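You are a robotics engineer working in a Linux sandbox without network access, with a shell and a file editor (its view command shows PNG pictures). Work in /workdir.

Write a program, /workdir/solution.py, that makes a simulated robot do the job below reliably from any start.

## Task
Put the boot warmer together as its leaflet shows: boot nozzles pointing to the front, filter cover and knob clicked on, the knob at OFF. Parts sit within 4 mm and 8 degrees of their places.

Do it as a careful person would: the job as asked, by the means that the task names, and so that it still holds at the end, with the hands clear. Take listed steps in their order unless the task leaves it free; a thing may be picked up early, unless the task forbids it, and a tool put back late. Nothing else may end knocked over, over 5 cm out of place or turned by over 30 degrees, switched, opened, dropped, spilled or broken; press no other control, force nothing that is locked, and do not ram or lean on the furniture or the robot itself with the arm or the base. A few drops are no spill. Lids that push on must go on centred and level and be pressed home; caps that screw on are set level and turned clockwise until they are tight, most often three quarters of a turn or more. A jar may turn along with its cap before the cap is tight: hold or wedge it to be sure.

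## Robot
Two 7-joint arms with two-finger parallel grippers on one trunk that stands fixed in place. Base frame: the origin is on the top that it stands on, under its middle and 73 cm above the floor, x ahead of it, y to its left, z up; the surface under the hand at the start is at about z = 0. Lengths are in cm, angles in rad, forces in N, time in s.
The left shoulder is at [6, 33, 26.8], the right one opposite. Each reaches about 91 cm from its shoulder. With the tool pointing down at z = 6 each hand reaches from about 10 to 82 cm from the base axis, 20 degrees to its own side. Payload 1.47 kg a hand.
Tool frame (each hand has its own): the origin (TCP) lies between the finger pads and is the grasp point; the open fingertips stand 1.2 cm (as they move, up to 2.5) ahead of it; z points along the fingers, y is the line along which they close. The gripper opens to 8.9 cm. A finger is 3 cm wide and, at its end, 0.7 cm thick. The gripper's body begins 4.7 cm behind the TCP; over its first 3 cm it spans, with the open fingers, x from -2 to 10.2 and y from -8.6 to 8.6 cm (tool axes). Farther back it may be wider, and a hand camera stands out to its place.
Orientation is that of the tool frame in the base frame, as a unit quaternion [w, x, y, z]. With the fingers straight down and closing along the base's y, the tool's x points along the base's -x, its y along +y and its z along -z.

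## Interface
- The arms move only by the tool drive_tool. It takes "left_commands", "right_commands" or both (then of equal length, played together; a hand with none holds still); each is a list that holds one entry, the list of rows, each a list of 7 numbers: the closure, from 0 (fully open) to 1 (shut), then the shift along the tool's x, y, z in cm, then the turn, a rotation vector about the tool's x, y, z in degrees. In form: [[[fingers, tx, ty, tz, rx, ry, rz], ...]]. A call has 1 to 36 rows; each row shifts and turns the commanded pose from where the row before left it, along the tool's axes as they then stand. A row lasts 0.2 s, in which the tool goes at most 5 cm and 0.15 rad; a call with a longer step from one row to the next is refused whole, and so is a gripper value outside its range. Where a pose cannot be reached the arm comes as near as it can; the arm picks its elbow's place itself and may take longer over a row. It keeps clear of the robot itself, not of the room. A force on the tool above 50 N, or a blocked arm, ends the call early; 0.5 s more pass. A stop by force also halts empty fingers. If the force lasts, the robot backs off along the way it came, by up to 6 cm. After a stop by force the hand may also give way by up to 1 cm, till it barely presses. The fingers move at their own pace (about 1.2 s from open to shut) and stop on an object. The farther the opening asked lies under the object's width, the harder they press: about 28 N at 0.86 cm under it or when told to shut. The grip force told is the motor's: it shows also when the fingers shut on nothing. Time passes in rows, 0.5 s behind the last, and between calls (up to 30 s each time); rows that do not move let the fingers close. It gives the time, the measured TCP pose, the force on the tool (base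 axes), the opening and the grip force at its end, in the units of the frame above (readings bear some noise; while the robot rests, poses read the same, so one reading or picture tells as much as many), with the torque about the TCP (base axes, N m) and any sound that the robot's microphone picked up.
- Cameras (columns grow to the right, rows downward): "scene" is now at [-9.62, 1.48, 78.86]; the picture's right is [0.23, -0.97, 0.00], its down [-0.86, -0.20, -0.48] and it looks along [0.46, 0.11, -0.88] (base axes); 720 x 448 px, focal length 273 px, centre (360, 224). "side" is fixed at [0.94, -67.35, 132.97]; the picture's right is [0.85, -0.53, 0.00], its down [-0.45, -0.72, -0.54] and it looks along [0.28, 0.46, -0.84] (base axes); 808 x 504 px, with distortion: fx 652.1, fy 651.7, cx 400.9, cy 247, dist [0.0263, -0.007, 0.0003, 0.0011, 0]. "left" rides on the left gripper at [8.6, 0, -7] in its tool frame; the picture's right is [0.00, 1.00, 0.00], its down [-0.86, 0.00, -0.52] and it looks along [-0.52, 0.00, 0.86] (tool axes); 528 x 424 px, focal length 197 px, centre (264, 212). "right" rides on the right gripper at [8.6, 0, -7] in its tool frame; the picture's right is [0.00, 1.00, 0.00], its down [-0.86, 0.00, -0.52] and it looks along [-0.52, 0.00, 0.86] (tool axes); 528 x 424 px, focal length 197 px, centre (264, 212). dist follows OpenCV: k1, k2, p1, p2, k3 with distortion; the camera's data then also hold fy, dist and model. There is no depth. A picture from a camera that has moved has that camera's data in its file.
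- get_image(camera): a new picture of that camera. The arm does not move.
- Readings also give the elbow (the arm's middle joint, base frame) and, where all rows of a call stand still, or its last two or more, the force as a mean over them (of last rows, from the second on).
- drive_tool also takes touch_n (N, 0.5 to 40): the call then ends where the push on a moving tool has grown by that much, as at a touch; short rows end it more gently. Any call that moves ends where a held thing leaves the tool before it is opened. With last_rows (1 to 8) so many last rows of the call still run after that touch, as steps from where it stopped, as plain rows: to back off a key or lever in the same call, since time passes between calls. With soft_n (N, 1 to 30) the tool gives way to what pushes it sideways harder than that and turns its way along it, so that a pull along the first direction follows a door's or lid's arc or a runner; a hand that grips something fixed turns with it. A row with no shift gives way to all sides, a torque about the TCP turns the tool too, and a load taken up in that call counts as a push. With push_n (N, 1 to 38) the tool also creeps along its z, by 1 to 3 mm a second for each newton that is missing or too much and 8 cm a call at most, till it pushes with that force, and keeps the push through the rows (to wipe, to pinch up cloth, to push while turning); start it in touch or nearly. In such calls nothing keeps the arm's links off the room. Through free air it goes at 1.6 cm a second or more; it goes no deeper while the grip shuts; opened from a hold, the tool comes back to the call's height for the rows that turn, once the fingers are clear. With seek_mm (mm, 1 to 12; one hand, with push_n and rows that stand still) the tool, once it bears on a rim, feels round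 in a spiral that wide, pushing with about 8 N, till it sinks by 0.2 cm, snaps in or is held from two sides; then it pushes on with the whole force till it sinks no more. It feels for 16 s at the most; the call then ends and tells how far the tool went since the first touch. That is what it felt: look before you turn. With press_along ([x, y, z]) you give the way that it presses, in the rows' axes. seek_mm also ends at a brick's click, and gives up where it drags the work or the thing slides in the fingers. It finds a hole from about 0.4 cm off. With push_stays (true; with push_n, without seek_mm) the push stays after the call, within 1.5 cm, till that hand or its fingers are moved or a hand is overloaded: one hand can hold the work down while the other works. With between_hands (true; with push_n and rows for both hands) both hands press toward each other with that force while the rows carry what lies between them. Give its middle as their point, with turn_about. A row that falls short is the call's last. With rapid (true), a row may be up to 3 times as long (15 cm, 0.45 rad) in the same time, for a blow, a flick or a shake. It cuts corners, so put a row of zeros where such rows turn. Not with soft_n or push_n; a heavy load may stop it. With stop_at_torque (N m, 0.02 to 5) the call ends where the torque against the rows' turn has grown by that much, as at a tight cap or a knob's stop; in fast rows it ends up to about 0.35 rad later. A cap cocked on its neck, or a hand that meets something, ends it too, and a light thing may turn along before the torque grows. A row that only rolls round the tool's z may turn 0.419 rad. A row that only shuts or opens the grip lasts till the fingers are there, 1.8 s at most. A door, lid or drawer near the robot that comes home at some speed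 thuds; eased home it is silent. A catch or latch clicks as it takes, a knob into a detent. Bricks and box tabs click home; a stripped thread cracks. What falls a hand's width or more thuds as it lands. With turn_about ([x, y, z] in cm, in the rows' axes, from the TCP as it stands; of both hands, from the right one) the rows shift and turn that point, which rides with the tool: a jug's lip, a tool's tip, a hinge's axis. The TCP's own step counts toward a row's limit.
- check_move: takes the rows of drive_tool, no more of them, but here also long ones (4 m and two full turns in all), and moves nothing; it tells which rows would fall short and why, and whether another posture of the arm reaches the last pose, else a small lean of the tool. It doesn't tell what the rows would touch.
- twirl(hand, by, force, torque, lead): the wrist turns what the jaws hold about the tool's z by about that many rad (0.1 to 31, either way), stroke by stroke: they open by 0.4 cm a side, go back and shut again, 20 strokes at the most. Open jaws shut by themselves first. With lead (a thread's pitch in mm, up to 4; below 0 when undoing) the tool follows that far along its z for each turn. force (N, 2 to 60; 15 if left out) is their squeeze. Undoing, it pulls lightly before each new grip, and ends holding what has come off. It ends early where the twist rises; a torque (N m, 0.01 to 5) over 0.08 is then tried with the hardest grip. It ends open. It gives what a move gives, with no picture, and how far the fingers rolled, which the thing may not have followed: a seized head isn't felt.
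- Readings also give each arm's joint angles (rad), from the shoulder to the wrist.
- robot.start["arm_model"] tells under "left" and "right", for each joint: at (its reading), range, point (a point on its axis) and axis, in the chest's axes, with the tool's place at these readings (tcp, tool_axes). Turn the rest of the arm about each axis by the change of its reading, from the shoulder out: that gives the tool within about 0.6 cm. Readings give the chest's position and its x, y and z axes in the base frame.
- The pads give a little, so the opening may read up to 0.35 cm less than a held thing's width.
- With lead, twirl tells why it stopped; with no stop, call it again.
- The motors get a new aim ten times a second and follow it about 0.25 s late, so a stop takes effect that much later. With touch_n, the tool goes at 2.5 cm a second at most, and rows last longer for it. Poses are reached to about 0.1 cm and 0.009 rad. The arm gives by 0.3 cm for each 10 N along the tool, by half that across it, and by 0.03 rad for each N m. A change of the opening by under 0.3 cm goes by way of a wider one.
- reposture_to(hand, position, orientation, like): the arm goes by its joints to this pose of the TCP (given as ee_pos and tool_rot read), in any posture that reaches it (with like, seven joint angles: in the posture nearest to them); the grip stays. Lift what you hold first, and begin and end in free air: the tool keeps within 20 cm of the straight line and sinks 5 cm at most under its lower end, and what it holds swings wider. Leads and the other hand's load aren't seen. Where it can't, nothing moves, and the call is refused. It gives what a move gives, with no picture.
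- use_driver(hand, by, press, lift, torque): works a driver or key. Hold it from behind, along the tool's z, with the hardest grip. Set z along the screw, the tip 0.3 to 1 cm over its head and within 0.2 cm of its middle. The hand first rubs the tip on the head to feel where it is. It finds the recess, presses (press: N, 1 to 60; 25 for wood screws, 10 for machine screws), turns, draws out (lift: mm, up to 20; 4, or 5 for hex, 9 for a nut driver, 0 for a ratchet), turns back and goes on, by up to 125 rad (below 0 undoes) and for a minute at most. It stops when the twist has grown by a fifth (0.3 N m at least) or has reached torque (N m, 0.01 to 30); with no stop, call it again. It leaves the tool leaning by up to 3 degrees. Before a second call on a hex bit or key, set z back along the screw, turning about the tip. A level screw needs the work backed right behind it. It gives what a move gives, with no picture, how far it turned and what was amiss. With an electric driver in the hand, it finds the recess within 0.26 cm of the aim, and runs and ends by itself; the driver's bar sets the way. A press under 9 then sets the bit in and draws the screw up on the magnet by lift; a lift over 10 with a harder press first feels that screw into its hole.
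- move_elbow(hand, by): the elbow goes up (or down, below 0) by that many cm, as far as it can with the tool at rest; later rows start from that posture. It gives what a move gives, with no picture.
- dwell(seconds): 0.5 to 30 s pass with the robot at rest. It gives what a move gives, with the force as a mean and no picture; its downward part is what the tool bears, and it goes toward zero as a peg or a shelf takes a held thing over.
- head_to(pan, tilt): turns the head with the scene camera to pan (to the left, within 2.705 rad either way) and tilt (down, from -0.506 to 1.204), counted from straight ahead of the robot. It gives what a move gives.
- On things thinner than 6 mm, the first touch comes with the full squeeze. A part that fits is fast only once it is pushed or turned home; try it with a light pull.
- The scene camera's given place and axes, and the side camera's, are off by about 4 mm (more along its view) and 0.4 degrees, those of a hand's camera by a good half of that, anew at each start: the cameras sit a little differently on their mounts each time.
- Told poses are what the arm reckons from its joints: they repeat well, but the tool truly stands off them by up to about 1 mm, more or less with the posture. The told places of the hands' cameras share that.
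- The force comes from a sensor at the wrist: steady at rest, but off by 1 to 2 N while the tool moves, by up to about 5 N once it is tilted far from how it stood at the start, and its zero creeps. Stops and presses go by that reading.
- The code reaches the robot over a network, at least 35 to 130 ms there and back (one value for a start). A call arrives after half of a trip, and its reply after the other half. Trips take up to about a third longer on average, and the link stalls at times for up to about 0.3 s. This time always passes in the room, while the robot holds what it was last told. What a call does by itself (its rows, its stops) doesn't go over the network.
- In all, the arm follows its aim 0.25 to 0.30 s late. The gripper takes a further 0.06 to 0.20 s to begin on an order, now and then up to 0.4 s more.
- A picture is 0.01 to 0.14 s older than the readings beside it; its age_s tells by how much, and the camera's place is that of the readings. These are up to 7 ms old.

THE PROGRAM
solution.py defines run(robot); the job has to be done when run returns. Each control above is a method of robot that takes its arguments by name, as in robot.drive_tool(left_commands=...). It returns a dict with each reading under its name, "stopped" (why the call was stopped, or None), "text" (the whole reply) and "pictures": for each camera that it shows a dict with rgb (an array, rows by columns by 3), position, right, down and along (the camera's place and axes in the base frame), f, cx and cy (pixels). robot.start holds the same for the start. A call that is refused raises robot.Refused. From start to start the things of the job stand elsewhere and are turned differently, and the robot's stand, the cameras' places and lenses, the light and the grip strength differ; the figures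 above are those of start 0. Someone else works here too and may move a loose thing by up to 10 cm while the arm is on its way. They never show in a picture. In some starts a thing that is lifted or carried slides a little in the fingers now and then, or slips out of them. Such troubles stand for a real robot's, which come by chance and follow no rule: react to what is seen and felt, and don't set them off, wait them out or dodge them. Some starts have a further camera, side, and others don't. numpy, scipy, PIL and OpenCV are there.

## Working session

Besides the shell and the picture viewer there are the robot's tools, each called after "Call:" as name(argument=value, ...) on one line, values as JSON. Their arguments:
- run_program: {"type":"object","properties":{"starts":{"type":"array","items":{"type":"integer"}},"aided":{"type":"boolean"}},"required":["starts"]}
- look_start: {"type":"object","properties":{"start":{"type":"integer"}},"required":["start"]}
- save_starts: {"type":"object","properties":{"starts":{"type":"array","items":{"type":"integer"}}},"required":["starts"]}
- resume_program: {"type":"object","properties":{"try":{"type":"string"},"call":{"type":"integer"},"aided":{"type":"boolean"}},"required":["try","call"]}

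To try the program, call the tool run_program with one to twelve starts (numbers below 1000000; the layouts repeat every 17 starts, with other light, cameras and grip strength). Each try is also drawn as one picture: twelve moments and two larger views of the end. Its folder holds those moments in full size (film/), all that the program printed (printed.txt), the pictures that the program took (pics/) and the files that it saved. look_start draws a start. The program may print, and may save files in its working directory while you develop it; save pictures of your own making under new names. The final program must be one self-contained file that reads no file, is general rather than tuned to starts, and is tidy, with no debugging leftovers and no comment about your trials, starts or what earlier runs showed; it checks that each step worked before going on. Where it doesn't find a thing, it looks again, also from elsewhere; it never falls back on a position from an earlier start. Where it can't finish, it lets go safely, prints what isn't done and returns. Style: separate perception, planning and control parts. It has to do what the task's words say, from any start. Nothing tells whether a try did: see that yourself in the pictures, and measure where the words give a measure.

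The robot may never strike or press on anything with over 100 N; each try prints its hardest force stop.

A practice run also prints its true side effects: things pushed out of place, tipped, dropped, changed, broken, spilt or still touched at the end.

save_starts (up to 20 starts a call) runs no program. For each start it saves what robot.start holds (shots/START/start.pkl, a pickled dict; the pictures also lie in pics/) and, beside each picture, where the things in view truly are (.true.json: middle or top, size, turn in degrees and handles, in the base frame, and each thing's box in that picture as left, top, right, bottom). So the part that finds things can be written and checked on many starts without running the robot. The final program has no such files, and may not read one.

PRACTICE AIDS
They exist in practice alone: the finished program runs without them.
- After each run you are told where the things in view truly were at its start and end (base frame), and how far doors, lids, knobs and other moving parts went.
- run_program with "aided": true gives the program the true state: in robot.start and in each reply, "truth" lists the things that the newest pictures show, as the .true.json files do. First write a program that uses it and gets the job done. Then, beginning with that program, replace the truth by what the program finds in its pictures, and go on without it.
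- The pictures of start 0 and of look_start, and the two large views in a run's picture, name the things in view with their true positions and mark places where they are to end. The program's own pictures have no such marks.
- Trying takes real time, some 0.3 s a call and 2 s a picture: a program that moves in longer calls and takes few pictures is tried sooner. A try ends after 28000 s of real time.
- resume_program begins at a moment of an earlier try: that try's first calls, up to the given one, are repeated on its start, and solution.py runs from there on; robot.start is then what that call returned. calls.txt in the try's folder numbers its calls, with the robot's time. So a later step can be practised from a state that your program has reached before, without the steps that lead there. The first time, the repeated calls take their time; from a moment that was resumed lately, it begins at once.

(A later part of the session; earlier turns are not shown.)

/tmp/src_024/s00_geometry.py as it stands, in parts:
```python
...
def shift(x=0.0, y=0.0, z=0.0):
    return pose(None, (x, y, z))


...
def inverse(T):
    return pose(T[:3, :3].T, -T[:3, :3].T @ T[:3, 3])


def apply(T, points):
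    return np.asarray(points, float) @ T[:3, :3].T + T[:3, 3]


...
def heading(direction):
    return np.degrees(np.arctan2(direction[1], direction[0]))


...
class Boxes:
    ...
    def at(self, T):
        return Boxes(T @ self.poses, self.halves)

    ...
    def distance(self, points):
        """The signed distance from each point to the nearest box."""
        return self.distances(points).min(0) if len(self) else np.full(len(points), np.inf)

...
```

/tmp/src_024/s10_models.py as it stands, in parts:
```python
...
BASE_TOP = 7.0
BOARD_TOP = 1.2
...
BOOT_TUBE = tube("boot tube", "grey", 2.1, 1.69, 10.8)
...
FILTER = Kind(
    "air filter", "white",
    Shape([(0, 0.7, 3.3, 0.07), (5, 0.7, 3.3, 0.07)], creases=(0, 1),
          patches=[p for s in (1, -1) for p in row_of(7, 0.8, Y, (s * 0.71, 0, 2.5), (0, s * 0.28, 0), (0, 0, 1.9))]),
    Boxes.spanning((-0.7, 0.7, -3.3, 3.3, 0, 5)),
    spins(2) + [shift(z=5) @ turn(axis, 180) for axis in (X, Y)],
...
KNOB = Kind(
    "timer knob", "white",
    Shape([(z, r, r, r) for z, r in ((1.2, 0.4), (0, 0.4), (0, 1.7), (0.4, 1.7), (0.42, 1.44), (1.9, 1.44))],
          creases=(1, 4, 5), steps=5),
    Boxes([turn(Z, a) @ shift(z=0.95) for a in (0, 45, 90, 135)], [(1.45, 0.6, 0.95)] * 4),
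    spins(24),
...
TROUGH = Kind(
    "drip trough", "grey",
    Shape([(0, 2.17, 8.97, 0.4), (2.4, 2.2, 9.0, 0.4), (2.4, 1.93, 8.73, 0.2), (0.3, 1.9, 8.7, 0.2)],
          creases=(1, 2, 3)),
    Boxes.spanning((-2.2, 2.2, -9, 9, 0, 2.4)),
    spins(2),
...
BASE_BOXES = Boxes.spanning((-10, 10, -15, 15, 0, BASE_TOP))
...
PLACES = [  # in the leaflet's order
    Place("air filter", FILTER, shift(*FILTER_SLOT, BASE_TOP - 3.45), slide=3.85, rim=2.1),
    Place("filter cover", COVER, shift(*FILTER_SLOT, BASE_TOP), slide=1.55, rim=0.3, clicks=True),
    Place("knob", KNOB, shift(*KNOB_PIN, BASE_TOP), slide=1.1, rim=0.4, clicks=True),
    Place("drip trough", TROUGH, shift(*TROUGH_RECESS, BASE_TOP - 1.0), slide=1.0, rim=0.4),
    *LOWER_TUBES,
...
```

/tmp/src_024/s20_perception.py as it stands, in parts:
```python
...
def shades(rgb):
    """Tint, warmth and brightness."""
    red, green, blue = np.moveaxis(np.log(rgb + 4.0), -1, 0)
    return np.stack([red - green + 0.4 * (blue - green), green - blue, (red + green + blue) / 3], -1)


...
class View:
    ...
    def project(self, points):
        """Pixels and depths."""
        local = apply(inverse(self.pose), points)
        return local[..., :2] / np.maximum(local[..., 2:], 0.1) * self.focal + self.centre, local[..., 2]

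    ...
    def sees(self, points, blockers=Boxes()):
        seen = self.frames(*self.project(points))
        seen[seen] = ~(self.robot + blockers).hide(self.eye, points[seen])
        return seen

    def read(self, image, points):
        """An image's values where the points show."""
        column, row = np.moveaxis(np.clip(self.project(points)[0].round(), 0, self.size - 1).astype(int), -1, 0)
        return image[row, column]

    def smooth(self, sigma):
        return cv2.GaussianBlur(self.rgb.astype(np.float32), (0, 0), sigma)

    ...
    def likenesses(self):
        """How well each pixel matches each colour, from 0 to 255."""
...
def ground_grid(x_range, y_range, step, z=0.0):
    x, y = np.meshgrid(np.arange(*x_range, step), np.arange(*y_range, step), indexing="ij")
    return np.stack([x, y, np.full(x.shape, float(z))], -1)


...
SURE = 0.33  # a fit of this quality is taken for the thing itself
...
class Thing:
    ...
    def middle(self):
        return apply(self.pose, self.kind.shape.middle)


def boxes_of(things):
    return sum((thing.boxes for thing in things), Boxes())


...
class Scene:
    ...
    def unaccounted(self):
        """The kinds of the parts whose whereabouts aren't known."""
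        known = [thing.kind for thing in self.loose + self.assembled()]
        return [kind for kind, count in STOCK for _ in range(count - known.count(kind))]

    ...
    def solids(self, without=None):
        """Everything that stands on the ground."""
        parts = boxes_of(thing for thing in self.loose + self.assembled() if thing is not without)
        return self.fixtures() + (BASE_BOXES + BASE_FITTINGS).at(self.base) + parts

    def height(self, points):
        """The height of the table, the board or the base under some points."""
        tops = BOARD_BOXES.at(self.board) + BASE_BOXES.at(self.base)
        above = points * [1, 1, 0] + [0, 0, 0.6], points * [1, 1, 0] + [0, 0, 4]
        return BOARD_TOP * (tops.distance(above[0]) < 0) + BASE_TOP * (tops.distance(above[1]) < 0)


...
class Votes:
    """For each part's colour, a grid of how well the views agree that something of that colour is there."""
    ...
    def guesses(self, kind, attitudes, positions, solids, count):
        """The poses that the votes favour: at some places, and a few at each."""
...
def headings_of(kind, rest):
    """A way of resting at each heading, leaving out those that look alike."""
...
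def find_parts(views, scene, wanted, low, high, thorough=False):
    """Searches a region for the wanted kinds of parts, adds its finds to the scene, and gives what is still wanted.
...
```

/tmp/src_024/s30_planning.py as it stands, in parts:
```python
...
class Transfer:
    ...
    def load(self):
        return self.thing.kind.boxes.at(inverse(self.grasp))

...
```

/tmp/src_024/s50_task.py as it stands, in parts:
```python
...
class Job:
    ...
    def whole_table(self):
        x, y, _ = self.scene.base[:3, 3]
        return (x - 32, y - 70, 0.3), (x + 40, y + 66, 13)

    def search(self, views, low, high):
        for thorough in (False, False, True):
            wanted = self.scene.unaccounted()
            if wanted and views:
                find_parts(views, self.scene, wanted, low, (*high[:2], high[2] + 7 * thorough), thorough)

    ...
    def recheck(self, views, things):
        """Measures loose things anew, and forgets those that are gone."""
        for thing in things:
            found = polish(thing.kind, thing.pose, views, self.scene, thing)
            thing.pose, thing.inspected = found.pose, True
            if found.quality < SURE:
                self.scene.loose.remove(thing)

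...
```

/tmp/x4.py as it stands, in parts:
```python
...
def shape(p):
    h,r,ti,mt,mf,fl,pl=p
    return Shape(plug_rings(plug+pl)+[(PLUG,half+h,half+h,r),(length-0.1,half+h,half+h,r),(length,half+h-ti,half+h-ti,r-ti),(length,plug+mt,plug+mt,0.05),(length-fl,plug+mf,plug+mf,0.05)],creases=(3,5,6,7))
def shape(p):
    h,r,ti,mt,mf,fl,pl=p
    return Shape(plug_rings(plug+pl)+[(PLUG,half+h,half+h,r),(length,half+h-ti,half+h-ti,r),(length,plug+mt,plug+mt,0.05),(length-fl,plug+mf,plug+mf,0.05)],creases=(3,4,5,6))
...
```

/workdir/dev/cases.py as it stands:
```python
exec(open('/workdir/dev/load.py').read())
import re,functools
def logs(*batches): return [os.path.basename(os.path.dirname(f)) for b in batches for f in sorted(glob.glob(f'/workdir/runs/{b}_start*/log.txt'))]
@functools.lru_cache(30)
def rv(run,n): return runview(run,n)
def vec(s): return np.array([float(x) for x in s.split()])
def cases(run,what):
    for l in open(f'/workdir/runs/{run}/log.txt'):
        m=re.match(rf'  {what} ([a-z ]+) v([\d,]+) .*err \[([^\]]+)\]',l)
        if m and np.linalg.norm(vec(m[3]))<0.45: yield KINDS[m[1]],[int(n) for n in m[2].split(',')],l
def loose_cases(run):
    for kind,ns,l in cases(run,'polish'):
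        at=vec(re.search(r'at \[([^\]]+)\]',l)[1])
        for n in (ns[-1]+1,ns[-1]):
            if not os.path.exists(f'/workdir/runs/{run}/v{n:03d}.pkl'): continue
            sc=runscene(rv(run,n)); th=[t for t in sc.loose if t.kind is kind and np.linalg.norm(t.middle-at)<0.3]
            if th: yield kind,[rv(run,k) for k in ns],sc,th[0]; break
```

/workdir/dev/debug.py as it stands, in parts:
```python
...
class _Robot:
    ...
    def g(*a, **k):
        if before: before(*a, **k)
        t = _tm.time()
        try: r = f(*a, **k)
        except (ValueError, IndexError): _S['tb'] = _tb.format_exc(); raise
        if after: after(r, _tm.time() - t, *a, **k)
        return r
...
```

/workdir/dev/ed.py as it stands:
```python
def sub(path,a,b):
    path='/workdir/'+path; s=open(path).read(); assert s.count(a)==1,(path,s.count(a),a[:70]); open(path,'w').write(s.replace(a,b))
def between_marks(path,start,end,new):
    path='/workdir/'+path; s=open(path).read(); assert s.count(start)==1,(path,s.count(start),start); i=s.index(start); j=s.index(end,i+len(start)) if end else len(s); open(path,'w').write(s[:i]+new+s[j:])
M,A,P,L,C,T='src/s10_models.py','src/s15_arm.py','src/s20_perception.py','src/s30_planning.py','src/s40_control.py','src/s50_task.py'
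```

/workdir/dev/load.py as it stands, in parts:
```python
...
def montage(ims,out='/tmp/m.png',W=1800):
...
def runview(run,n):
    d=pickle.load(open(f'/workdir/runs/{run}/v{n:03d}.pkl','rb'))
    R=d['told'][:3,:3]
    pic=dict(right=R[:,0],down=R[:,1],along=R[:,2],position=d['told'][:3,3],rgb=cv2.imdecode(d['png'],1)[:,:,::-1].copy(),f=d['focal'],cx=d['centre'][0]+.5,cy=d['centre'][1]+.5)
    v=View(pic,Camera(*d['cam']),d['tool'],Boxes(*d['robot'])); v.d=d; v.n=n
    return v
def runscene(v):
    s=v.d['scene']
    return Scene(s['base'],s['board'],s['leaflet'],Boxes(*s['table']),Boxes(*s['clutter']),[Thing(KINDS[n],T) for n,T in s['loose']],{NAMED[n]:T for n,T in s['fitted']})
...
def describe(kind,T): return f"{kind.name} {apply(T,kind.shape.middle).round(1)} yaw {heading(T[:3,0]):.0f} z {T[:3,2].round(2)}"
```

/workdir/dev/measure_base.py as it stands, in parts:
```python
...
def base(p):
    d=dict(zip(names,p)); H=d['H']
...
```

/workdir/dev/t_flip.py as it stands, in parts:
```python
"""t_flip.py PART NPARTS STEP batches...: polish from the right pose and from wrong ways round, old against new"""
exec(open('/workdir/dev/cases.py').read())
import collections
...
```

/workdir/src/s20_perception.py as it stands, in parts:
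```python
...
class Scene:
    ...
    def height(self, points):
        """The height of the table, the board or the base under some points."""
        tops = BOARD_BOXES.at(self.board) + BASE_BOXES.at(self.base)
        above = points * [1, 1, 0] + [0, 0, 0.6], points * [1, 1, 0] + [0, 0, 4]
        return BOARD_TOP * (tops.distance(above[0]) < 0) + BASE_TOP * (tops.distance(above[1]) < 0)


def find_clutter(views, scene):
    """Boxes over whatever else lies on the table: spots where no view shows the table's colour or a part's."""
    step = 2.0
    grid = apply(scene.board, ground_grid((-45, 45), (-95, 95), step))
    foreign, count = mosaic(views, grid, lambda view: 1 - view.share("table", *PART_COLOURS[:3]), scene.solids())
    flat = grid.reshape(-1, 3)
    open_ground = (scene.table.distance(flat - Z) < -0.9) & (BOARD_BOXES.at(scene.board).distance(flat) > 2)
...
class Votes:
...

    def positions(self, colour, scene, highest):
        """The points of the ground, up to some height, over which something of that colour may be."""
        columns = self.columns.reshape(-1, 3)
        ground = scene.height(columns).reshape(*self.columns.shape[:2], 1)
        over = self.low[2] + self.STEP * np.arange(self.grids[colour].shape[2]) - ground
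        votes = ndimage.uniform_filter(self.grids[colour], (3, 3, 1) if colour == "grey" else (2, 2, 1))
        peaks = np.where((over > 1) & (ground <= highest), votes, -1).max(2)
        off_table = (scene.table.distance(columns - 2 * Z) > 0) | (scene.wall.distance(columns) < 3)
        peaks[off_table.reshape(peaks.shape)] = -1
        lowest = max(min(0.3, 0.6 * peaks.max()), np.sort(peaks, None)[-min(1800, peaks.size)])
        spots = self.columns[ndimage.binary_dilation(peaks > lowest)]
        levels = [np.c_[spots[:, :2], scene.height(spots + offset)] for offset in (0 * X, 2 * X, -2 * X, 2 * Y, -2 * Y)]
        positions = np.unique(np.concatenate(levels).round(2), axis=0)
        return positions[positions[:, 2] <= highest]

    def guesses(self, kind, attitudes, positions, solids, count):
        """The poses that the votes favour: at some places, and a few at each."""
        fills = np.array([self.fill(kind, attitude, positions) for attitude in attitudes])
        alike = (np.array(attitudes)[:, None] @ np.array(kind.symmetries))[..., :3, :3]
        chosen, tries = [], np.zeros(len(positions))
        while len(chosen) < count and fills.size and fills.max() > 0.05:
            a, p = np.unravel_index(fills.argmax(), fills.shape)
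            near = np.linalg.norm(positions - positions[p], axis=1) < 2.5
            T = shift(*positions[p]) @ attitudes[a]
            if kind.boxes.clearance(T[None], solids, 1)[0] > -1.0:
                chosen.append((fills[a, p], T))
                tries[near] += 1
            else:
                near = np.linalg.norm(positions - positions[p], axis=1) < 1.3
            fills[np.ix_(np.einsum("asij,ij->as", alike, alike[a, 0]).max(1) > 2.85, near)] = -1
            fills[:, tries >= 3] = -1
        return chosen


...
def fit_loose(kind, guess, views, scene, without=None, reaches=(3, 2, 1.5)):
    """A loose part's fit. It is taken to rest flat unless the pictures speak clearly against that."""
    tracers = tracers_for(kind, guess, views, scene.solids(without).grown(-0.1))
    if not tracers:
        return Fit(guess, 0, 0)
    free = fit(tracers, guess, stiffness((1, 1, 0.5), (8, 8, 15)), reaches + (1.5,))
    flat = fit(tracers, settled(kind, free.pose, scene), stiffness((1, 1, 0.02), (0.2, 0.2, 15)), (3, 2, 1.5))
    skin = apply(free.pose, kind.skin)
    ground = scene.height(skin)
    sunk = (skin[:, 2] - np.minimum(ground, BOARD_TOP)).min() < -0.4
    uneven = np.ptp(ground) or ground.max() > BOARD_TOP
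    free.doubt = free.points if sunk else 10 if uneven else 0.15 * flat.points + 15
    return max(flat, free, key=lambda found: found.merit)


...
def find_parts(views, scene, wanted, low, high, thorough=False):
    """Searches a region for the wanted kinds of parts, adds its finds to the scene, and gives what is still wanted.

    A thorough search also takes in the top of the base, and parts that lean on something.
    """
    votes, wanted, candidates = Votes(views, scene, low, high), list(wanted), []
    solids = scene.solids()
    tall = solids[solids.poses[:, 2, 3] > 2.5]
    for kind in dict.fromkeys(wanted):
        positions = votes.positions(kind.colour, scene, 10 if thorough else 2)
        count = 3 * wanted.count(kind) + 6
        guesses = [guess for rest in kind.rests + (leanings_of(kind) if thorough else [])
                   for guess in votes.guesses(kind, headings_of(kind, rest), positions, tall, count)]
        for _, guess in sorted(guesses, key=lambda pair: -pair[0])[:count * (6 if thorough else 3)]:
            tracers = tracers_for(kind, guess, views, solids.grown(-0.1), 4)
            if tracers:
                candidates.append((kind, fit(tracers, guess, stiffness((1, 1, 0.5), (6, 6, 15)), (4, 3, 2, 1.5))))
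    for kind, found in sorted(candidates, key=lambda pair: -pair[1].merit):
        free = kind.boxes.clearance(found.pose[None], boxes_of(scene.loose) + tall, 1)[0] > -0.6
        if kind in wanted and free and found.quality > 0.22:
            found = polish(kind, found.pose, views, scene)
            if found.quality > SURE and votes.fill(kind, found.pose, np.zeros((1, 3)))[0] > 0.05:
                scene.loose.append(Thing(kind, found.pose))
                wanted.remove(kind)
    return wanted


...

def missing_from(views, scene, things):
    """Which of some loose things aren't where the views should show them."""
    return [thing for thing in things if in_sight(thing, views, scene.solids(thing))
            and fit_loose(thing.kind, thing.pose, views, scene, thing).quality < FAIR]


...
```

```bash
cd /workdir; cat > /tmp/t12.py <<'EOF'
exec(open('/workdir/dev/cases.py').read())
def fill(kind,T,V,sc,th):
    sc=replace(sc,loose=[t for t in sc.loose if t is not th]); c=apply(T,kind.shape.middle)
    return Votes(V,sc,(*c[:2]-11,0.3),(*c[:2]+11,20)).fill(kind,T,np.zeros((1,3)))[0]
if sys.argv[1]=='ph':
    R='024_start227'
    for ns in ((44,45,46),(49,50,51),(54,55,56)):
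        for k in (ns[0],min(ns[-1]+1,56)):
            sc=runscene(rv(R,k)); th=[t for t in sc.loose if t.kind is TROUGH][0]
            print(ns,describe(TROUGH,th.pose),np.round(fill(TROUGH,th.pose,[rv(R,n) for n in ns],sc,th),2))
else:
    for run in logs(*sys.argv[1:]):
        last={}
        for n in range(20,60):
            if os.path.exists(f'/workdir/runs/{run}/v{n:03d}.pkl'): v=runview(run,n); last[v.d['side']]=v.camera
        if len(last)<2: continue
        V=[runview(run,n) for n in range(20)]
        for v in V: v.camera=last[v.d['side']]
        sc=runscene(runview(run,20)); things=sc.loose; sc.loose=[]
        votes=Votes(V,sc,(2,sc.base[1,3]-66,0.3),(70,sc.base[1,3]+66,13))
        f={k.name:[round(float(votes.fill(k,t.pose,np.zeros((1,3)))[0]),2) for t in things if t.kind is k] for k in (TROUGH,BOOT_TUBE,KNOB,FILTER)}
        tops=np.concatenate([shades(v.read(v.smooth(1.5),p[v.sees(p)]))-v.camera.table for v in V for p in [apply(sc.base,ground_grid((2.5,4.5),(-14,14),0.5,BASE_TOP).reshape(-1,3))]])
        print(run[4:],last['left'].table.round(3),np.median(tops,0).round(3),*f.values(),flush=True)
EOF
export OMP_NUM_THREADS=1; python /tmp/t12.py ph; (python /tmp/t12.py 024 018 > /tmp/o1 & python /tmp/t12.py 023 015 >/tmp/o2; wait); cat /tmp/o1 /tmp/o2
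```

```text
(44, 45, 46) drip trough [41.2  3.9 10.7] yaw -180 z [ 0.01 -0.01 -1.  ] -0.06
(44, 45, 46) drip trough [41.9  4.2  7.5] yaw 180 z [ 0.71  0.   -0.71] 0.01
(49, 50, 51) drip trough [51.1 -3.6  7.5] yaw 180 z [ 0.71  0.   -0.71] -1.46
(49, 50, 51) drip trough [55.3  3.1  3.3] yaw 173 z [-0.99  0.   -0.1 ] -0.73
(54, 55, 56) drip trough [55.3  3.1  3.3] yaw 173 z [-1.    0.   -0.09] -0.73
(54, 55, 56) drip trough [55.3  3.1  3.3] yaw 173 z [-1.    0.   -0.09] -0.73
start221 [-0.05  0.06  5.01] [ 0.05 -0.04 -0.78] [0.52] [0.56, 0.3, 0.64, 0.41] [0.76] [0.52]
start222 [-0.09  0.05  4.91] [ 0.05 -0.04 -0.84] [0.56] [0.55, 0.54, 0.48, 0.51] [0.78] [0.64]
start223 [-0.09 -0.04  4.94] [ 0.05 -0.05 -0.78] [0.6] [0.51, 0.34, 0.41] [0.74] [0.61]
start224 [-0.09  0.04  5.  ] [ 0.05 -0.03 -0.77] [0.19] [0.39, 0.52, 0.04, 0.45] [0.3] [0.72]
start227 [-0.1  -0.04  4.9 ] [ 0.04 -0.05 -0.75] [] [0.62, 0.52, 0.5, 0.29] [0.66] [0.61]
start228 [-0.02  0.04  4.93] [ 0.05 -0.04 -0.84] [0.54] [0.41, 0.64, 0.6, 0.49] [] [0.49]
start229 [-0.1  -0.07  5.11] [ 0.04 -0.06 -0.74] [0.55] [0.67, 0.59, 0.54, 0.65] [0.62] [0.78]
start230 [-0.06  0.01  4.97] [ 0.05 -0.05 -0.69] [0.34] [0.45, 0.44, 0.22, 0.31] [0.62] [0.56]
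start232 [-0.06  0.01  5.01] [ 0.05 -0.05 -0.73] [0.51] [0.4, 0.41, 0.56, 0.52] [0.68] [0.59]
start233 [-0.09 -0.03  5.16] [ 0.04 -0.05 -0.88] [0.28] [0.59, 0.52, 0.51, 0.19] [0.66] [0.61]
start236 [-0.04  0.01  5.09] [ 0.05 -0.04 -0.86] [0.59] [0.51, 0.42, 0.4, 0.45] [0.43] [0.75]
start237 [-0.1   0.01  4.94] [ 0.04 -0.04 -0.77] [0.25] [0.48, 0.54, 0.58, 0.47] [0.51] [0.71]
start51 [-0.06  0.02  5.08] [ 0.04 -0.05 -0.75] [0.25] [0.61, 0.64, 0.47, 0.24] [0.72] [0.68]
start52 [-0.08 -0.01  5.26] [ 0.05 -0.03 -0.86] [0.56] [0.52, 0.48, 0.29, 0.52] [0.68] [0.56]
start53 [-0.03  0.01  4.94] [ 0.05 -0.05 -0.75] [0.54] [0.5, 0.51, 0.36, 0.33] [0.58] [0.47]
start54 [-0.07 -0.08  5.  ] [ 0.05 -0.06 -0.72] [0.41] [0.46, 0.49, 0.27, 0.59] [0.44] [0.63]
start55 [-0.07  0.03  5.02] [ 0.05 -0.04 -0.75] [0.37] [0.44, 0.45, 0.44, 0.39] [0.53] [0.57]
start56 [-0.09 -0.01  4.87] [ 0.05 -0.05 -0.8 ] [0.65] [0.53, 0.38, 0.52, 0.5] [0.7] [0.74]
start57 [-0.06 -0.06  4.97] [ 0.05 -0.06 -0.76] [0.29] [0.37, 0.55, 0.56, 0.58] [0.67] [0.5]
start58 [-0.1  -0.02  4.92] [ 0.04 -0.05 -0.76] [0.46] [0.56, 0.63, 0.51, 0.54] [0.74] [0.74]
start59 [-0.1  -0.02  5.02] [ 0.04 -0.05 -0.74] [0.42] [0.64, 0.6, 0.4, 0.49] [0.67] [0.54]
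start60 [-0.05  0.03  5.  ] [ 0.05 -0.04 -0.71] [0.36] [0.44, 0.51, 0.24, 0.33] [0.5] [0.63]
start62 [-0.06  0.    4.94] [ 0.05 -0.04 -0.75] [0.56] [0.75, 0.41, 0.54, 0.54] [0.66] [0.68]
start66 [-0.1   0.01  4.9 ] [ 0.05 -0.04 -0.82] [0.81] [0.29, 0.37, 0.36, 0.47] [0.62] [0.71]
start202 [-0.05 -0.04  4.85] [ 0.05 -0.06 -0.79] [0.75] [0.33, 0.36, 0.4, 0.52] [0.57] [0.64]
start203 [-0.04 -0.01  4.92] [ 0.05 -0.05 -0.8 ] [0.45] [0.56, 0.58, 0.67, 0.55] [0.69] [0.59]
start204 [-0.04  0.    4.87] [ 0.05 -0.05 -0.79] [0.6] [0.63, 0.53, 0.66, 0.34] [0.71] [0.53]
start205 [-0.06  0.04  5.09] [ 0.05 -0.04 -0.84] [0.54] [0.57, 0.59, 0.41, 0.49] [0.8] [0.68]
start206 [-0.06  0.02  5.16] [ 0.05 -0.04 -0.74] [0.65] [0.31, 0.58, 0.43, 0.33] [0.74] [0.57]
start207 [-0.06  0.05  5.13] [ 0.05 -0.03 -0.72] [0.27] [0.13, 0.45, 0.47, 0.62] [0.39] [0.51]
start208 [-0.07  0.03  4.86] [ 0.05 -0.04 -0.79] [0.4] [0.33, 0.42, 0.4, 0.55] [0.59] [0.63]
start210 [-0.04  0.05  5.1 ] [ 0.05 -0.03 -0.73] [0.22] [0.32, 0.56, 0.59, 0.59] [0.7] [0.56]
start211 [-0.09 -0.04  5.04] [ 0.04 -0.05 -0.79] [0.4] [0.38, 0.48, 0.61, 0.51] [0.69] [0.58]
start212 [-0.04 -0.03  4.88] [ 0.05 -0.05 -0.83] [0.56] [0.5, 0.55, 0.54, 0.52] [0.68] [0.8]
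start213 [-0.05  0.02  4.87] [ 0.05 -0.05 -0.7 ] [0.27] [0.23, 0.4, 0.11, 0.37] [0.62] [0.69]
start215 [-0.09  0.07  4.72] [ 0.05 -0.04 -0.8 ] [0.47] [0.73, 0.46, 0.54, 0.33] [0.64] [0.58]
start34 [-0.05  0.02  4.96] [ 0.05 -0.05 -0.74] [0.55] [0.66, 0.6, 0.27, 0.5] [0.75] [0.68]
start36 [-0.05  0.07  4.97] [ 0.05 -0.04 -0.76] [0.78] [0.37, 0.45, 0.36, 0.57] [0.67] [0.72]
start37 [-0.06 -0.03  4.93] [ 0.05 -0.05 -0.79] [0.27] [0.48, 0.17, 0.43, 0.57] [0.31] [0.58]
start38 [-0.08 -0.03  4.91] [ 0.05 -0.05 -0.78] [0.49] [0.51, 0.41, 0.49, 0.57] [0.64] [0.59]
start40 [-0.07 -0.04  5.07] [ 0.05 -0.05 -0.8 ] [0.09] [0.3, 0.6, 0.64, 0.56] [0.66] [0.51]
start41 [-0.09 -0.04  4.92] [ 0.05 -0.05 -0.79] [0.46] [0.55, 0.66, 0.53, 0.4] [0.74] [0.57]
start42 [-0.08 -0.04  5.33] [ 0.04 -0.05 -0.79] [0.52] [0.63, 0.59, 0.66, 0.56] [0.68] [0.83]
start43 [-0.07 -0.03  4.87] [ 0.05 -0.05 -0.74] [0.21] [0.43, 0.3, 0.2] [0.3] [0.46]
start45 [-0.09  0.    4.92] [ 0.04 -0.05 -0.78] [0.35] [0.47, 0.33, 0.77, 0.22] [0.68] [0.5]
start49 [-0.04  0.07  4.93] [ 0.05 -0.03 -0.84] [0.49] [0.36, 0.42, 0.45] [0.62] [0.69]
```

```bash
cd /workdir; python - <<'EOF'
exec(open('dev/ed.py').read())
sub(P,'''        return BOARD_TOP * (tops.distance(above[0]) < 0) + BASE_TOP * (tops.distance(above[1]) < 0)
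''','''        return BOARD_TOP * (tops.distance(above[0]) < 0) + BASE_TOP * (tops.distance(above[1]) < 0)

    def can_bear(self, skin, without):
        """Whether a part could rest so: touching something, above the ground, and in the base only at its openings."""
        openings = boxes_of(Thing(place.kind, self.base @ place.pose) for place in PLACES)
        in_base = (BASE_BOXES.at(self.base).distance(skin) < -0.8) & (openings.distance(skin) > 0.8)
        in_ground = skin[:, 2] < np.minimum(self.height(skin), BOARD_TOP) - 0.4
        return not (in_base | in_ground).any() and (self.ground + self.solids(without)).distance(skin).min() < 0.9
''')
sub(P,'''    skin = apply(free.pose, kind.skin)
    ground = scene.height(skin)
    sunk = (skin[:, 2] - np.minimum(ground, BOARD_TOP)).min() < -0.4
    uneven = np.ptp(ground) or ground.max() > BOARD_TOP
    free.doubt = free.points if sunk else 10 if uneven else 0.15 * flat.points + 15
    return max(flat, free, key=lambda found: found.merit)
''','''    skin = apply(free.pose, kind.skin)
    ground = scene.height(skin)
    uneven = np.ptp(ground) or ground.max() > BOARD_TOP
    free.doubt = 10 if uneven else 0.15 * flat.points + 15
    return free if free.merit > flat.merit and scene.can_bear(skin, without) else flat
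''')
sub(P,'''    def guesses(self, kind, attitudes, positions, solids, count):''','''    def guesses(self, kind, attitudes, positions, solids, count, least):''')
sub(P,'''fills.size and fills.max() > 0.05:''','''fills.size and fills.max() > least:''')
sub(P,'''        count = 3 * wanted.count(kind) + 6
''','''        count, least = 3 * wanted.count(kind) + 6, -0.2 if thorough else 0.05
''')
sub(P,'''positions, tall, count)]''','''positions, tall, count, least)]''')
sub(P,'''            if found.quality > SURE and votes.fill(kind, found.pose, np.zeros((1, 3)))[0] > 0.05:''','''            if found.quality > SURE and found.quality + votes.fill_at(kind, found.pose) > 0.4:''')
sub(P,'''    def positions(self, colour, scene, highest):''','''    def fill_at(self, kind, T):
        return self.fill(kind, T, np.zeros((1, 3)))[0]

    def positions(self, colour, scene, highest):''')
sub(P,'''def missing_from(views, scene, things):''','''def colour_vote(thing, views, scene):
    """How well the colours agree that a thing is there, where they would otherwise show what lies behind it."""
    others = replace(scene, loose=[other for other in scene.loose if other is not thing])
    skin = apply(thing.pose, thing.kind.skin)
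    return Votes(views, others, skin.min(0) - 1, skin.max(0) + 1).fill_at(thing.kind, thing.pose)


def missing_from(views, scene, things):''')
sub(T,'''            if found.quality < SURE:
                self.scene.loose.remove(thing)''','''            if found.quality < SURE or colour_vote(thing, views, self.scene) < -0.35:
                self.scene.loose.remove(thing)''')
EOF
awk 'length>120' src/*.py
cat > /tmp/t13.py <<'EOF'
exec(open('/workdir/dev/cases.py').read())
out=[]
for run in logs(*sys.argv[1:]):
    for kind,V,sc,th in loose_cases(run):
        if len(V)>=3 and V[0].n>19 or len(V)==2 and V[0].n%4==0:
            out.append((kind.name,len(V),run,V[0].n,colour_vote(th,V,sc),sc.can_bear(apply(th.pose,kind.skin),th),th.middle.round(1)))
pickle.dump(out,open(f'/tmp/st_{sys.argv[1]}.pkl','wb'))
EOF
export OMP_NUM_THREADS=1; (python /tmp/t13.py 024 018 & python /tmp/t13.py 023 015; wait)
python - <<'EOF'
import pickle,numpy as np
np.set_printoptions(precision=2,suppress=True)
d=pickle.load(open('/tmp/st_024.pkl','rb'))+pickle.load(open('/tmp/st_023.pkl','rb'))
for k in sorted({r[0] for r in d}):
  for nv in (2,3):
    a=np.array([r[4] for r in d if r[0]==k and min(r[1],3)==nv]); 
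    if len(a): print(k,nv,len(a),np.percentile(a,[0,5,20,50,100]))
for r in d:
    if r[4]<0 or not r[5]: print(r)
EOF
```

```text
air filter 2 48 [-0.09  0.01  0.07  0.51  0.68]
air filter 3 1 [0.48 0.48 0.48 0.48 0.48]
boot nozzle 2 26 [0.55 0.58 0.59 0.61 0.65]
boot nozzle 3 26 [0.57 0.57 0.6  0.62 0.74]
boot tube 2 63 [-0.07  0.05  0.38  0.53  0.72]
boot tube 3 72 [0.15 0.28 0.43 0.48 0.68]
drip trough 2 20 [0.25 0.37 0.48 0.54 0.68]
drip trough 3 31 [0.2  0.22 0.38 0.51 0.63]
filter cover 2 44 [0.44 0.48 0.64 0.76 0.76]
filter cover 3 13 [0.61 0.66 0.73 0.77 0.81]
glove paddle 2 31 [0.34 0.4  0.46 0.55 0.69]
glove paddle 3 60 [0.46 0.56 0.64 0.71 0.79]
glove tube 2 25 [0.5  0.53 0.6  0.67 0.73]
glove tube 3 29 [0.59 0.7  0.76 0.78 0.81]
timer knob 2 39 [0.06 0.16 0.28 0.42 0.57]
timer knob 3 12 [0.47 0.49 0.57 0.67 0.71]
('boot tube', 2, '024_start223', 48, np.float64(-0.009373749258077662), np.True_, array([57.7, 34.1,  5.4]))
('air filter', 2, '024_start224', 20, np.float64(-0.008945570637782415), np.True_, array([27.5, 46.5,  3.7]))
('boot tube', 2, '024_start224', 52, np.float64(-0.07139994003202604), np.True_, array([ 34.4, -20.1,   6.6]))
('air filter', 2, '024_start237', 20, np.float64(-0.0875157763560613), np.True_, array([27.4, 31.6,  3.7]))
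('boot tube', 2, '023_start206', 40, np.float64(-0.009193596327542394), np.True_, array([57.7, 34.2,  5.4]))
```

```bash
cd /workdir; cat > /tmp/t14.py <<'EOF'
exec(open('/workdir/dev/cases.py').read())
def survey_of(run):
    last={}
    for n in range(20,60):
        if os.path.exists(f'/workdir/runs/{run}/v{n:03d}.pkl'): v=runview(run,n); last[v.d['side']]=v.camera
    V=[runview(run,n) for n in range(20)]
    for v in V: v.camera=last[v.d['side']]
    return V,runscene(runview(run,20))
class J(Job):
    def __init__(s,sc): s.scene=sc
if sys.argv[1]=='a':
    R='024_start227'
    V,sc=survey_of(R); j=J(sc); t=time.time(); j.search(V,*j.whole_table()); print([describe(t.kind,t.pose) for t in sc.loose if t.kind is TROUGH],round(time.time()-t),flush=True)
    for ns in ((44,45,46),(49,50,51),(54,55,56)):
        sc=runscene(rv(R,ns[0])); th=[t for t in sc.loose if t.kind is TROUGH][0]; J(sc).recheck([rv(R,n) for n in ns],[th]); print(ns,th in sc.loose,describe(TROUGH,th.pose),flush=True)
else:
  for run in sys.argv[1:]:
    V,sc=survey_of(run); j=J(sc); n=len(sc.loose); t=time.time()
    want=sc.unaccounted()+[TROUGH,BOOT_TUBE,KNOB,FILTER]
    low,high=j.whole_table()
    left=find_parts(V,sc,want,low,(*high[:2],20),True)
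    print(run,[k.name for k in want[:-4]],[describe(t.kind,t.pose) for t in sc.loose[n:]],round(time.time()-t),flush=True)
EOF
export OMP_NUM_THREADS=1; (timeout 560 python /tmp/t14.py a > /tmp/o1 2>&1 & timeout 560 python /tmp/t14.py 024_start223 024_start228 024_start224 > /tmp/o2 2>&1; wait); cat /tmp/o1 /tmp/o2
```

```text
['drip trough [ 17.1 -18.7   1.2] yaw 0 z [-0. -0.  1.]'] 12
(44, 45, 46) False drip trough [41.9  4.2  9.4] yaw 180 z [-0. -0. -1.]
(49, 50, 51) False drip trough [55.3  3.1  3.3] yaw 173 z [-0.99  0.   -0.1 ]
(54, 55, 56) True drip trough [56.5  6.7  2.2] yaw -2 z [-1.   -0.    0.01]
024_start223 ['boot tube'] ['boot tube [ 38.3 -45.6   5.4] yaw 72 z [0. 0. 1.]'] 41
```

```bash
cd /workdir; cat /tmp/o1 /tmp/o2; pgrep -af python | head; grep -n "find_parts\|knob" runs/024_start228/log.txt | head -40 | cut -c1-170
```

```text
['drip trough [ 17.1 -18.7   1.2] yaw 0 z [-0. -0.  1.]'] 12
(44, 45, 46) False drip trough [41.9  4.2  9.4] yaw 180 z [-0. -0. -1.]
(49, 50, 51) False drip trough [55.3  3.1  3.3] yaw 173 z [-0.99  0.   -0.1 ]
(54, 55, 56) True drip trough [56.5  6.7  2.2] yaw -2 z [-1.   -0.    0.01]
024_start223 ['boot tube'] ['boot tube [ 38.3 -45.6   5.4] yaw 72 z [0. 0. 1.]'] 41
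18:  find_parts v0,1,2,3 615s thorough False wanted 14 left ['timer knob']
19:  find_parts v0,1,2,3 18s thorough False wanted 1 left ['timer knob']
20:  find_parts v0,1,2,3 22s thorough True wanted 1 left ['timer knob']
53:  find_parts v28,29,30,31 15s thorough False wanted 1 left ['timer knob']
54:  find_parts v28,29,30,31 14s thorough False wanted 1 left ['timer knob']
55:  find_parts v28,29,30,31 31s thorough True wanted 1 left ['timer knob']
56:  polish timer knob v40,41,42,43 at [56.1 13.4  1.6] q 0.24 n 139 moved [0.41 3.8 ] 
57:  find_parts v40,41,42,43 52s thorough False wanted 1 left ['timer knob']
58:  polish timer knob v40,41,42,43 at [56.1 13.4  1.6] q 0.24 n 139 moved [0.41 3.8 ] 
59:  find_parts v40,41,42,43 42s thorough False wanted 1 left ['timer knob']
60:  polish timer knob v40,41,42,43 at [56.1 13.4  1.6] q 0.22 n 132 moved [0.31 4.76] 
61:  find_parts v40,41,42,43 59s thorough True wanted 1 left ['timer knob']
63:  find_parts v52,53,54,55 15s thorough False wanted 1 left ['timer knob']
64:  find_parts v52,53,54,55 12s thorough False wanted 1 left ['timer knob']
65:  find_parts v52,53,54,55 40s thorough True wanted 1 left ['timer knob']
68:  find_parts v64,65,66,67 6s thorough False wanted 1 left ['timer knob']
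69:  find_parts v64,65,66,67 12s thorough False wanted 1 left ['timer knob']
70:  find_parts v64,65,66,67 35s thorough True wanted 1 left ['timer knob']
71:  polish timer knob v76,77,78,79 at [ 56.2 -17.4   1.6] q 0.27 n 97 moved [0.25 1.61] 
72:  find_parts v76,77,78,79 53s thorough False wanted 1 left ['timer knob']
73:  polish timer knob v76,77,78,79 at [ 56.2 -17.4   1.6] q 0.27 n 97 moved [0.25 1.61] 
74:  find_parts v76,77,78,79 38s thorough False wanted 1 left ['timer knob']
75:  polish timer knob v76,77,78,79 at [55.4 18.   1.6] q 0.39 n 113 moved [ 1.99 13.98] 
76:  find_parts v76,77,78,79 60s thorough True wanted 1 left ['timer knob']
79:  find_parts v88,89,90,91 11s thorough False wanted 1 left ['timer knob']
80:  find_parts v88,89,90,91 10s thorough False wanted 1 left ['timer knob']
81:  find_parts v88,89,90,91 30s thorough True wanted 1 left ['timer knob']
84:  polish timer knob v100,101,102,103 at [ 28.9 -41.2   2.1] q 0.53 n 192 moved [ 0.07 14.21] 
85:  find_parts v100,101,102,103 19s thorough False wanted 1 left []
86:PLAN knob #267 4s: right timer knob [ 28.9 -41.2   2.1] cost 2.0 w 3.1 slant 0/0 pt [0.  0.  1.1] goal [33.9 -3.2  8.2] back False
87:  polish timer knob v112 at [ 28.9 -41.2   2.1] q 0.59 n 38 moved [0.03 0.66] err [ 0.05 -0.01 -0.05] yaw -5/-4 tilt 0.0/0
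88:  polish timer knob v112,113 at [ 29.  -41.2   2.1] q 0.59 n 114 moved [0.02 0.36] err [ 0.07 -0.01 -0.05] yaw -4/-4 tilt 0.0/0
91:  held timer knob v114 q 0.63 n 74 in tool [-0.05  0.02  0.02] [-0.4  2.  -1. ] err [ 0.06 -0.04 -0.04] yaw 1/1 tilt 1.5/1
99:  standing timer knob v115 q 0.58 n 41 moved [-0.01 -0.    0.  ] [ 0.  -0.1  0.3] err [ 0.01 -0.   -0.04] yaw 0/-1 tilt 0.1/0
100:  misfit knob 0.04
281:  standing timer knob v163,164,165,166 q 0.68 n 118 moved [-0.01 -0.    0.01] [ 0.  -0.3  0.6] err [ 0.02 -0.05 -0.06] yaw 0/-1 tilt 0.2/0
282:  misfit knob 0.09
```

```bash
cd /workdir; cat > /tmp/t15.py <<'EOF'
exec(open('/workdir/dev/cases.py').read())
def survey_of(run):
    last={}
    for n in range(20,60):
        if os.path.exists(f'/workdir/runs/{run}/v{n:03d}.pkl'): v=runview(run,n); last[v.d['side']]=v.camera
    V=[runview(run,n) for n in range(20)]
    for v in V: v.camera=last[v.d['side']]
    return V,runscene(runview(run,20))
if __name__=='__main__':
  V,sc=survey_of('024_start228')
  T=shift(28.9,-41.2,1.2); ims=[]
  for v in V:
    p=apply(T,KNOB.shape.vertices)
    if v.sees(p,sc.solids()).mean()>0.5:
        uv=v.project(p)[0]; x0,y0=np.maximum(uv.min(0)-22,0).astype(int); x1,y1=(uv.max(0)+22).astype(int)
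        for im in (v.rgb[:,:,::-1],np.stack([v.likenesses[c] for c in ('white','wood','grey')],-1)):
            ims.append(cv2.resize(im[y0:y1,x0:x1],None,fx=4,fy=4))
        pts=apply(T,np.array([[x,y,1.9] for x in (-0.8,-0.4) for y in (-0.7,0,0.7)])); print(v.n,v.d['side'],np.median(shades(v.read(v.smooth(0.9),pts))-v.camera.table,0).round(3), v.read(v.rgb,pts)[1])
  montage(ims,W=1400)
  votes=Votes(V,sc,(2,-68,0.3),(74,68,13)); print(votes.fill_at(KNOB,T))
  pos=votes.positions('white',sc,2); print(len(pos),np.linalg.norm(pos-T[:3,3],axis=1).min(),pos.min(0),pos.max(0))
  print(sc.clutter.poses[:,:3,3],sc.clutter.halves)
  tall=sc.solids()[sc.solids().poses[:,2,3]>2.5]
  for rest in KNOB.rests: print([(round(float(f),2),g[:3,3].round(1)) for f,g in votes.guesses(KNOB,headings_of(KNOB,rest),pos,tall,9,0.05)])
EOF
OMP_NUM_THREADS=1 timeout 300 python /tmp/t15.py
```

```text
2 left [0.05 0.01 0.4 ] [219 208 197]
3 right [-0.   -0.04  0.29] [255 255 255]
4 right [ 0.   -0.04  0.29] [255 253 254]
5 right [0.06 0.04 0.11] [232 207 191]
6 right [ 0.   -0.04  0.28] [254 254 252]
11 right [-0.01 -0.02  0.28] [255 255 249]
12 right [-0.    0.01  0.26] [255 249 237]
15 left [0.05 0.01 0.34] [203 193 183]
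16 left [0.05 0.01 0.28] [201 192 183]
17 left [0.06 0.01 0.37] [208 197 188]
0.21299268974689767
1251 0.22360679774998216 [ 27.8 -42.2   0. ] [66.2 25.   1.2]
[[ 17.08 -74.11   3.48]] [[22.  15.   3.5]]
[(0.53, array([57.8, -3.8,  0. ])), (0.53, array([56. , -1.4,  1.2])), (0.51, array([ 56.6, -17.6,   0. ])), (0.5, array([62.6, -6.8,  0. ])), (0.49, array([62.6, -0.2,  0. ])), (0.46, array([ 62.6, -18.8,   0. ])), (0.45, array([56. , 11.8,  1.2])), (0.45, array([56.6, 21.4,  0. ])), (0.45, array([ 63.2, -14. ,   0. ]))]
[(0.59, array([57.3, -5.3,  1.7])), (0.59, array([56.9, -2.6,  2.9])), (0.58, array([59.1, -5. ,  1.7])), (0.57, array([56.7, -3.8,  2.9])), (0.57, array([55.2, -2.5,  2.9])), (0.57, array([ 57.5, -16.7,   1.7])), (0.56, array([ 57.3, -19.1,   1.7])), (0.56, array([57.6, -3.3,  1.7])), (0.55, array([59.8, -2.1,  1.7]))]
[(0.53, array([57.8, -3.8,  1.9])), (0.53, array([56. , -1.4,  3.1])), (0.51, array([ 56.6, -17.6,   1.9])), (0.5, array([62.6, -6.8,  1.9])), (0.49, array([62.6, -0.2,  1.9])), (0.46, array([ 62.6, -18.8,   1.9])), (0.45, array([56. , 11.8,  3.1])), (0.45, array([56.6, 21.4,  1.9])), (0.45, array([ 63.2, -14. ,   1.9]))]
```

View /tmp/m.png

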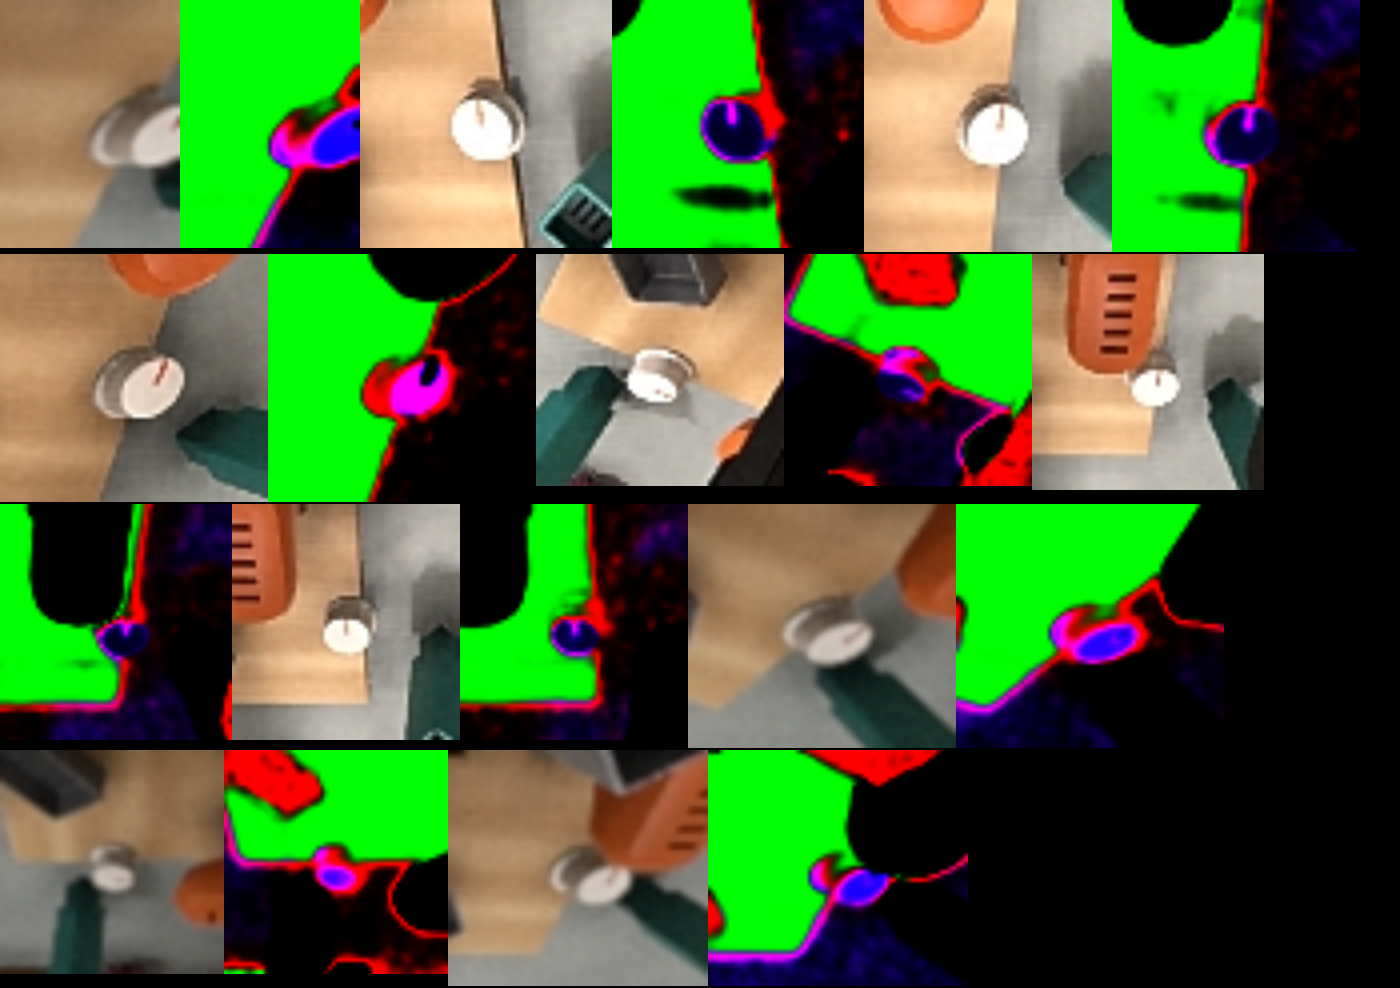

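```bash
cd /workdir; grep -n -B1 -A6 "^LEAFLET" src/s10_models.py | head -40; cat > /tmp/t16.py <<'EOF'
exec(open('/tmp/t15.py').read().split("if __name__")[0])
for run in logs('024','023','018','015'):
    V=[runview(run,n) for n in range(21)]; sc=runscene(V[-1]); rel=inverse(sc.board)@sc.leaflet
    g=apply(sc.board,ground_grid((-26,-18),(-40,40),1.0).reshape(-1,3)); g[:,2]=0; b=apply(sc.board,ground_grid((-15,15),(-42,42),1.0).reshape(-1,3)); b[:,2]=1.2
    def clip(v,p,f):
        p=p[v.sees(p,sc.solids())]
        return (f(v.read(v.rgb,p),axis=1)>245).mean() if len(p)>30 else 0
    print(run[4:],rel[:3,3].round(1),round(heading(rel[:3,0]),1),'table',round(max(clip(v,g,np.min) for v in V),2),round(max(clip(v,g,np.max) for v in V),2),'board',round(max(clip(v,b,np.min) for v in V),2),round(max(clip(v,b,np.max) for v in V),2))
EOF
OMP_NUM_THREADS=1 timeout 500 python /tmp/t16.py
```

```text
218-# The leaflet is a panel that leans back on a stand. Its frame lies under the panel's lower edge.
219:LEAFLET_PANEL = shift(z=0.6) @ turn(Y, 30)
220:LEAFLET = Shape([(0, 0.1, 21, 0.02), (30, 0.1, 21, 0.02)], creases=(1,))
221:LEAFLET_BOXES = (Boxes.spanning((-0.1, 0.5, -21, 21, 0, 30)).at(LEAFLET_PANEL)
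222-                 + Boxes.spanning((0, 19.3, -21, 21, 0, 0.6), (6, 19.3, -19, 19, 0, 9), (12, 19.3, -19, 19, 9, 20)))
223-
224-# The robot's own fixed parts: the columns of the arms and the camera mast between them.
225-COLUMNS = Boxes([shift(6, y, z) @ turn(Z, a) for y in (33, -33) for z in (13, 0.6) for a in (0, 45, 90, 135)],
226-                [half for _ in range(2) for half in [(4.9, 2.1, 13)] * 4 + [(6.3, 2.6, 0.6)] * 4])
227-MAST = (Boxes.spanning((-5, 5, -5, 5, 0, 6), (-12, 6, -4, 4, 6, 13))
start221 [17.   0.1 -0. ] 0.1 table 0.0 0.0 board 0.0 0.0
start222 [17.1  0.  -0. ] 0.1 table 0.0 0.0 board 0.0 0.0
start223 [17.1 -0.1 -0. ] -0.0 table 0.0 0.0 board 0.0 0.0
start224 [17.1  0.  -0. ] -0.1 table 0.0 0.0 board 0.0 0.0
start227 [17.6  9.8 -0.1] 0.5 table 0.0 0.0 board 0.0 0.0
start228 [28.  -0.9  0. ] -0.1 table 0.0 0.0 board 0.0 0.05
start229 [17.2 -0.   0. ] 0.1 table 0.0 0.0 board 0.0 0.0
start230 [17.4  1.2 -0. ] -0.5 table 0.0 0.0 board 0.0 0.0
start232 [17.4 -0.3 -0. ] -0.1 table 0.0 0.0 board 0.0 0.0
start233 [17.2 -0.  -0. ] 0.0 table 0.0 0.0 board 0.0 0.01
start236 [17.1  0.  -0. ] 0.0 table 0.0 0.0 board 0.0 0.0
start237 [17.2  0.1 -0. ] -0.1 table 0.0 0.0 board 0.0 0.0
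start202 [17.1 -0.  -0. ] 0.1 table 0.0 0.0 board 0.0 0.0
start203 [17.1  0.  -0. ] 0.0 table 0.0 0.0 board 0.0 0.0
start204 [17.1  0.1 -0. ] -0.0 table 0.0 0.0 board 0.0 0.0
start205 [17.1 -0.1 -0. ] 0.1 table 0.0 0.0 board 0.0 0.0
start206 [17.3 -0.  -0. ] -0.1 table 0.0 0.0 board 0.0 0.0
start207 [17.1  0.  -0.1] -0.1 table 0.0 0.0 board 0.0 0.0
start208 [17.1 -0.  -0. ] -0.0 table 0.0 0.0 board 0.0 0.0
start210 [17.5 10.1 -0. ] 0.7 table 0.0 0.0 board 0.0 0.0
start211 [17.1  0.  -0. ] -0.0 table 0.0 0.0 board 0.0 0.0
start212 [17.1  0.1 -0. ] 0.0 table 0.0 0.0 board 0.0 0.0
start213 [17.4  1.2 -0. ] -0.5 table 0.0 0.0 board 0.0 0.0
start215 [17.3 -0.1  0. ] -0.3 table 0.0 0.0 board 0.0 0.0
start51 [17.1  0.1 -0. ] -0.0 table 0.0 0.0 board 0.0 0.0
start52 [17.2 -0.  -0. ] 0.1 table 0.0 0.0 board 0.0 0.0
start53 [17.2 -0.   0. ] -0.0 table 0.0 0.0 board 0.0 0.0
start54 [17.2 -0.  -0. ] 0.0 table 0.0 0.0 board 0.0 0.0
start55 [17.2  0.1  0. ] -0.2 table 0.0 0.0 board 0.0 0.04
start56 [17.1  0.  -0. ] -0.0 table 0.0 0.0 board 0.0 0.0
start57 [17.6  9.1  0. ] 0.6 table 0.0 0.0 board 0.0 0.0
start58 [17.1  0.  -0. ] -0.1 table 0.0 0.0 board 0.0 0.0
start59 [17.1  0.  -0. ] 0.2 table 0.0 0.0 board 0.0 0.0
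start60 [17.4  1.3 -0. ] -0.5 table 0.0 0.0 board 0.0 0.0
start62 [17.4 -0.3 -0. ] -0.0 table 0.0 0.0 board 0.0 0.0
start66 [17.1  0.  -0.1] 0.1 table 0.0 0.0 board 0.0 0.0
start34 [17.  0. -0.] 0.0 table 0.0 0.0 board 0.0 0.0
start35 [17.2  0.1  0. ] 0.0 table 0.0 0.0 board 0.0 0.0
start36 [17.2  0.1  0. ] -0.1 table 0.0 0.0 board 0.0 0.0
start37 [17.2 -0.1 -0. ] 0.0 table 0.0 0.0 board 0.0 0.0
start38 [17.  -0.  -0.1] 0.1 table 0.0 0.0 board 0.0 0.0
start40 [17.6 10.  -0. ] 0.5 table 0.0 0.0 board 0.0 0.0
start41 [17.1 -0.  -0. ] -0.0 table 0.0 0.0 board 0.0 0.0
start42 [17.1  0.  -0. ] -0.0 table 0.0 0.13 board 0.0 0.41
start43 [17.4  1.3  0. ] -0.5 table 0.0 0.0 board 0.0 0.0
start45 [17.3 -0.3  0. ] -0.1 table 0.0 0.0 board 0.0 0.0
start46 [17.1  0.1 -0. ] 0.0 table 0.0 0.0 board 0.0 0.0
start49 [17. -0. -0.] -0.0 table 0.0 0.0 board 0.0 0.0
```

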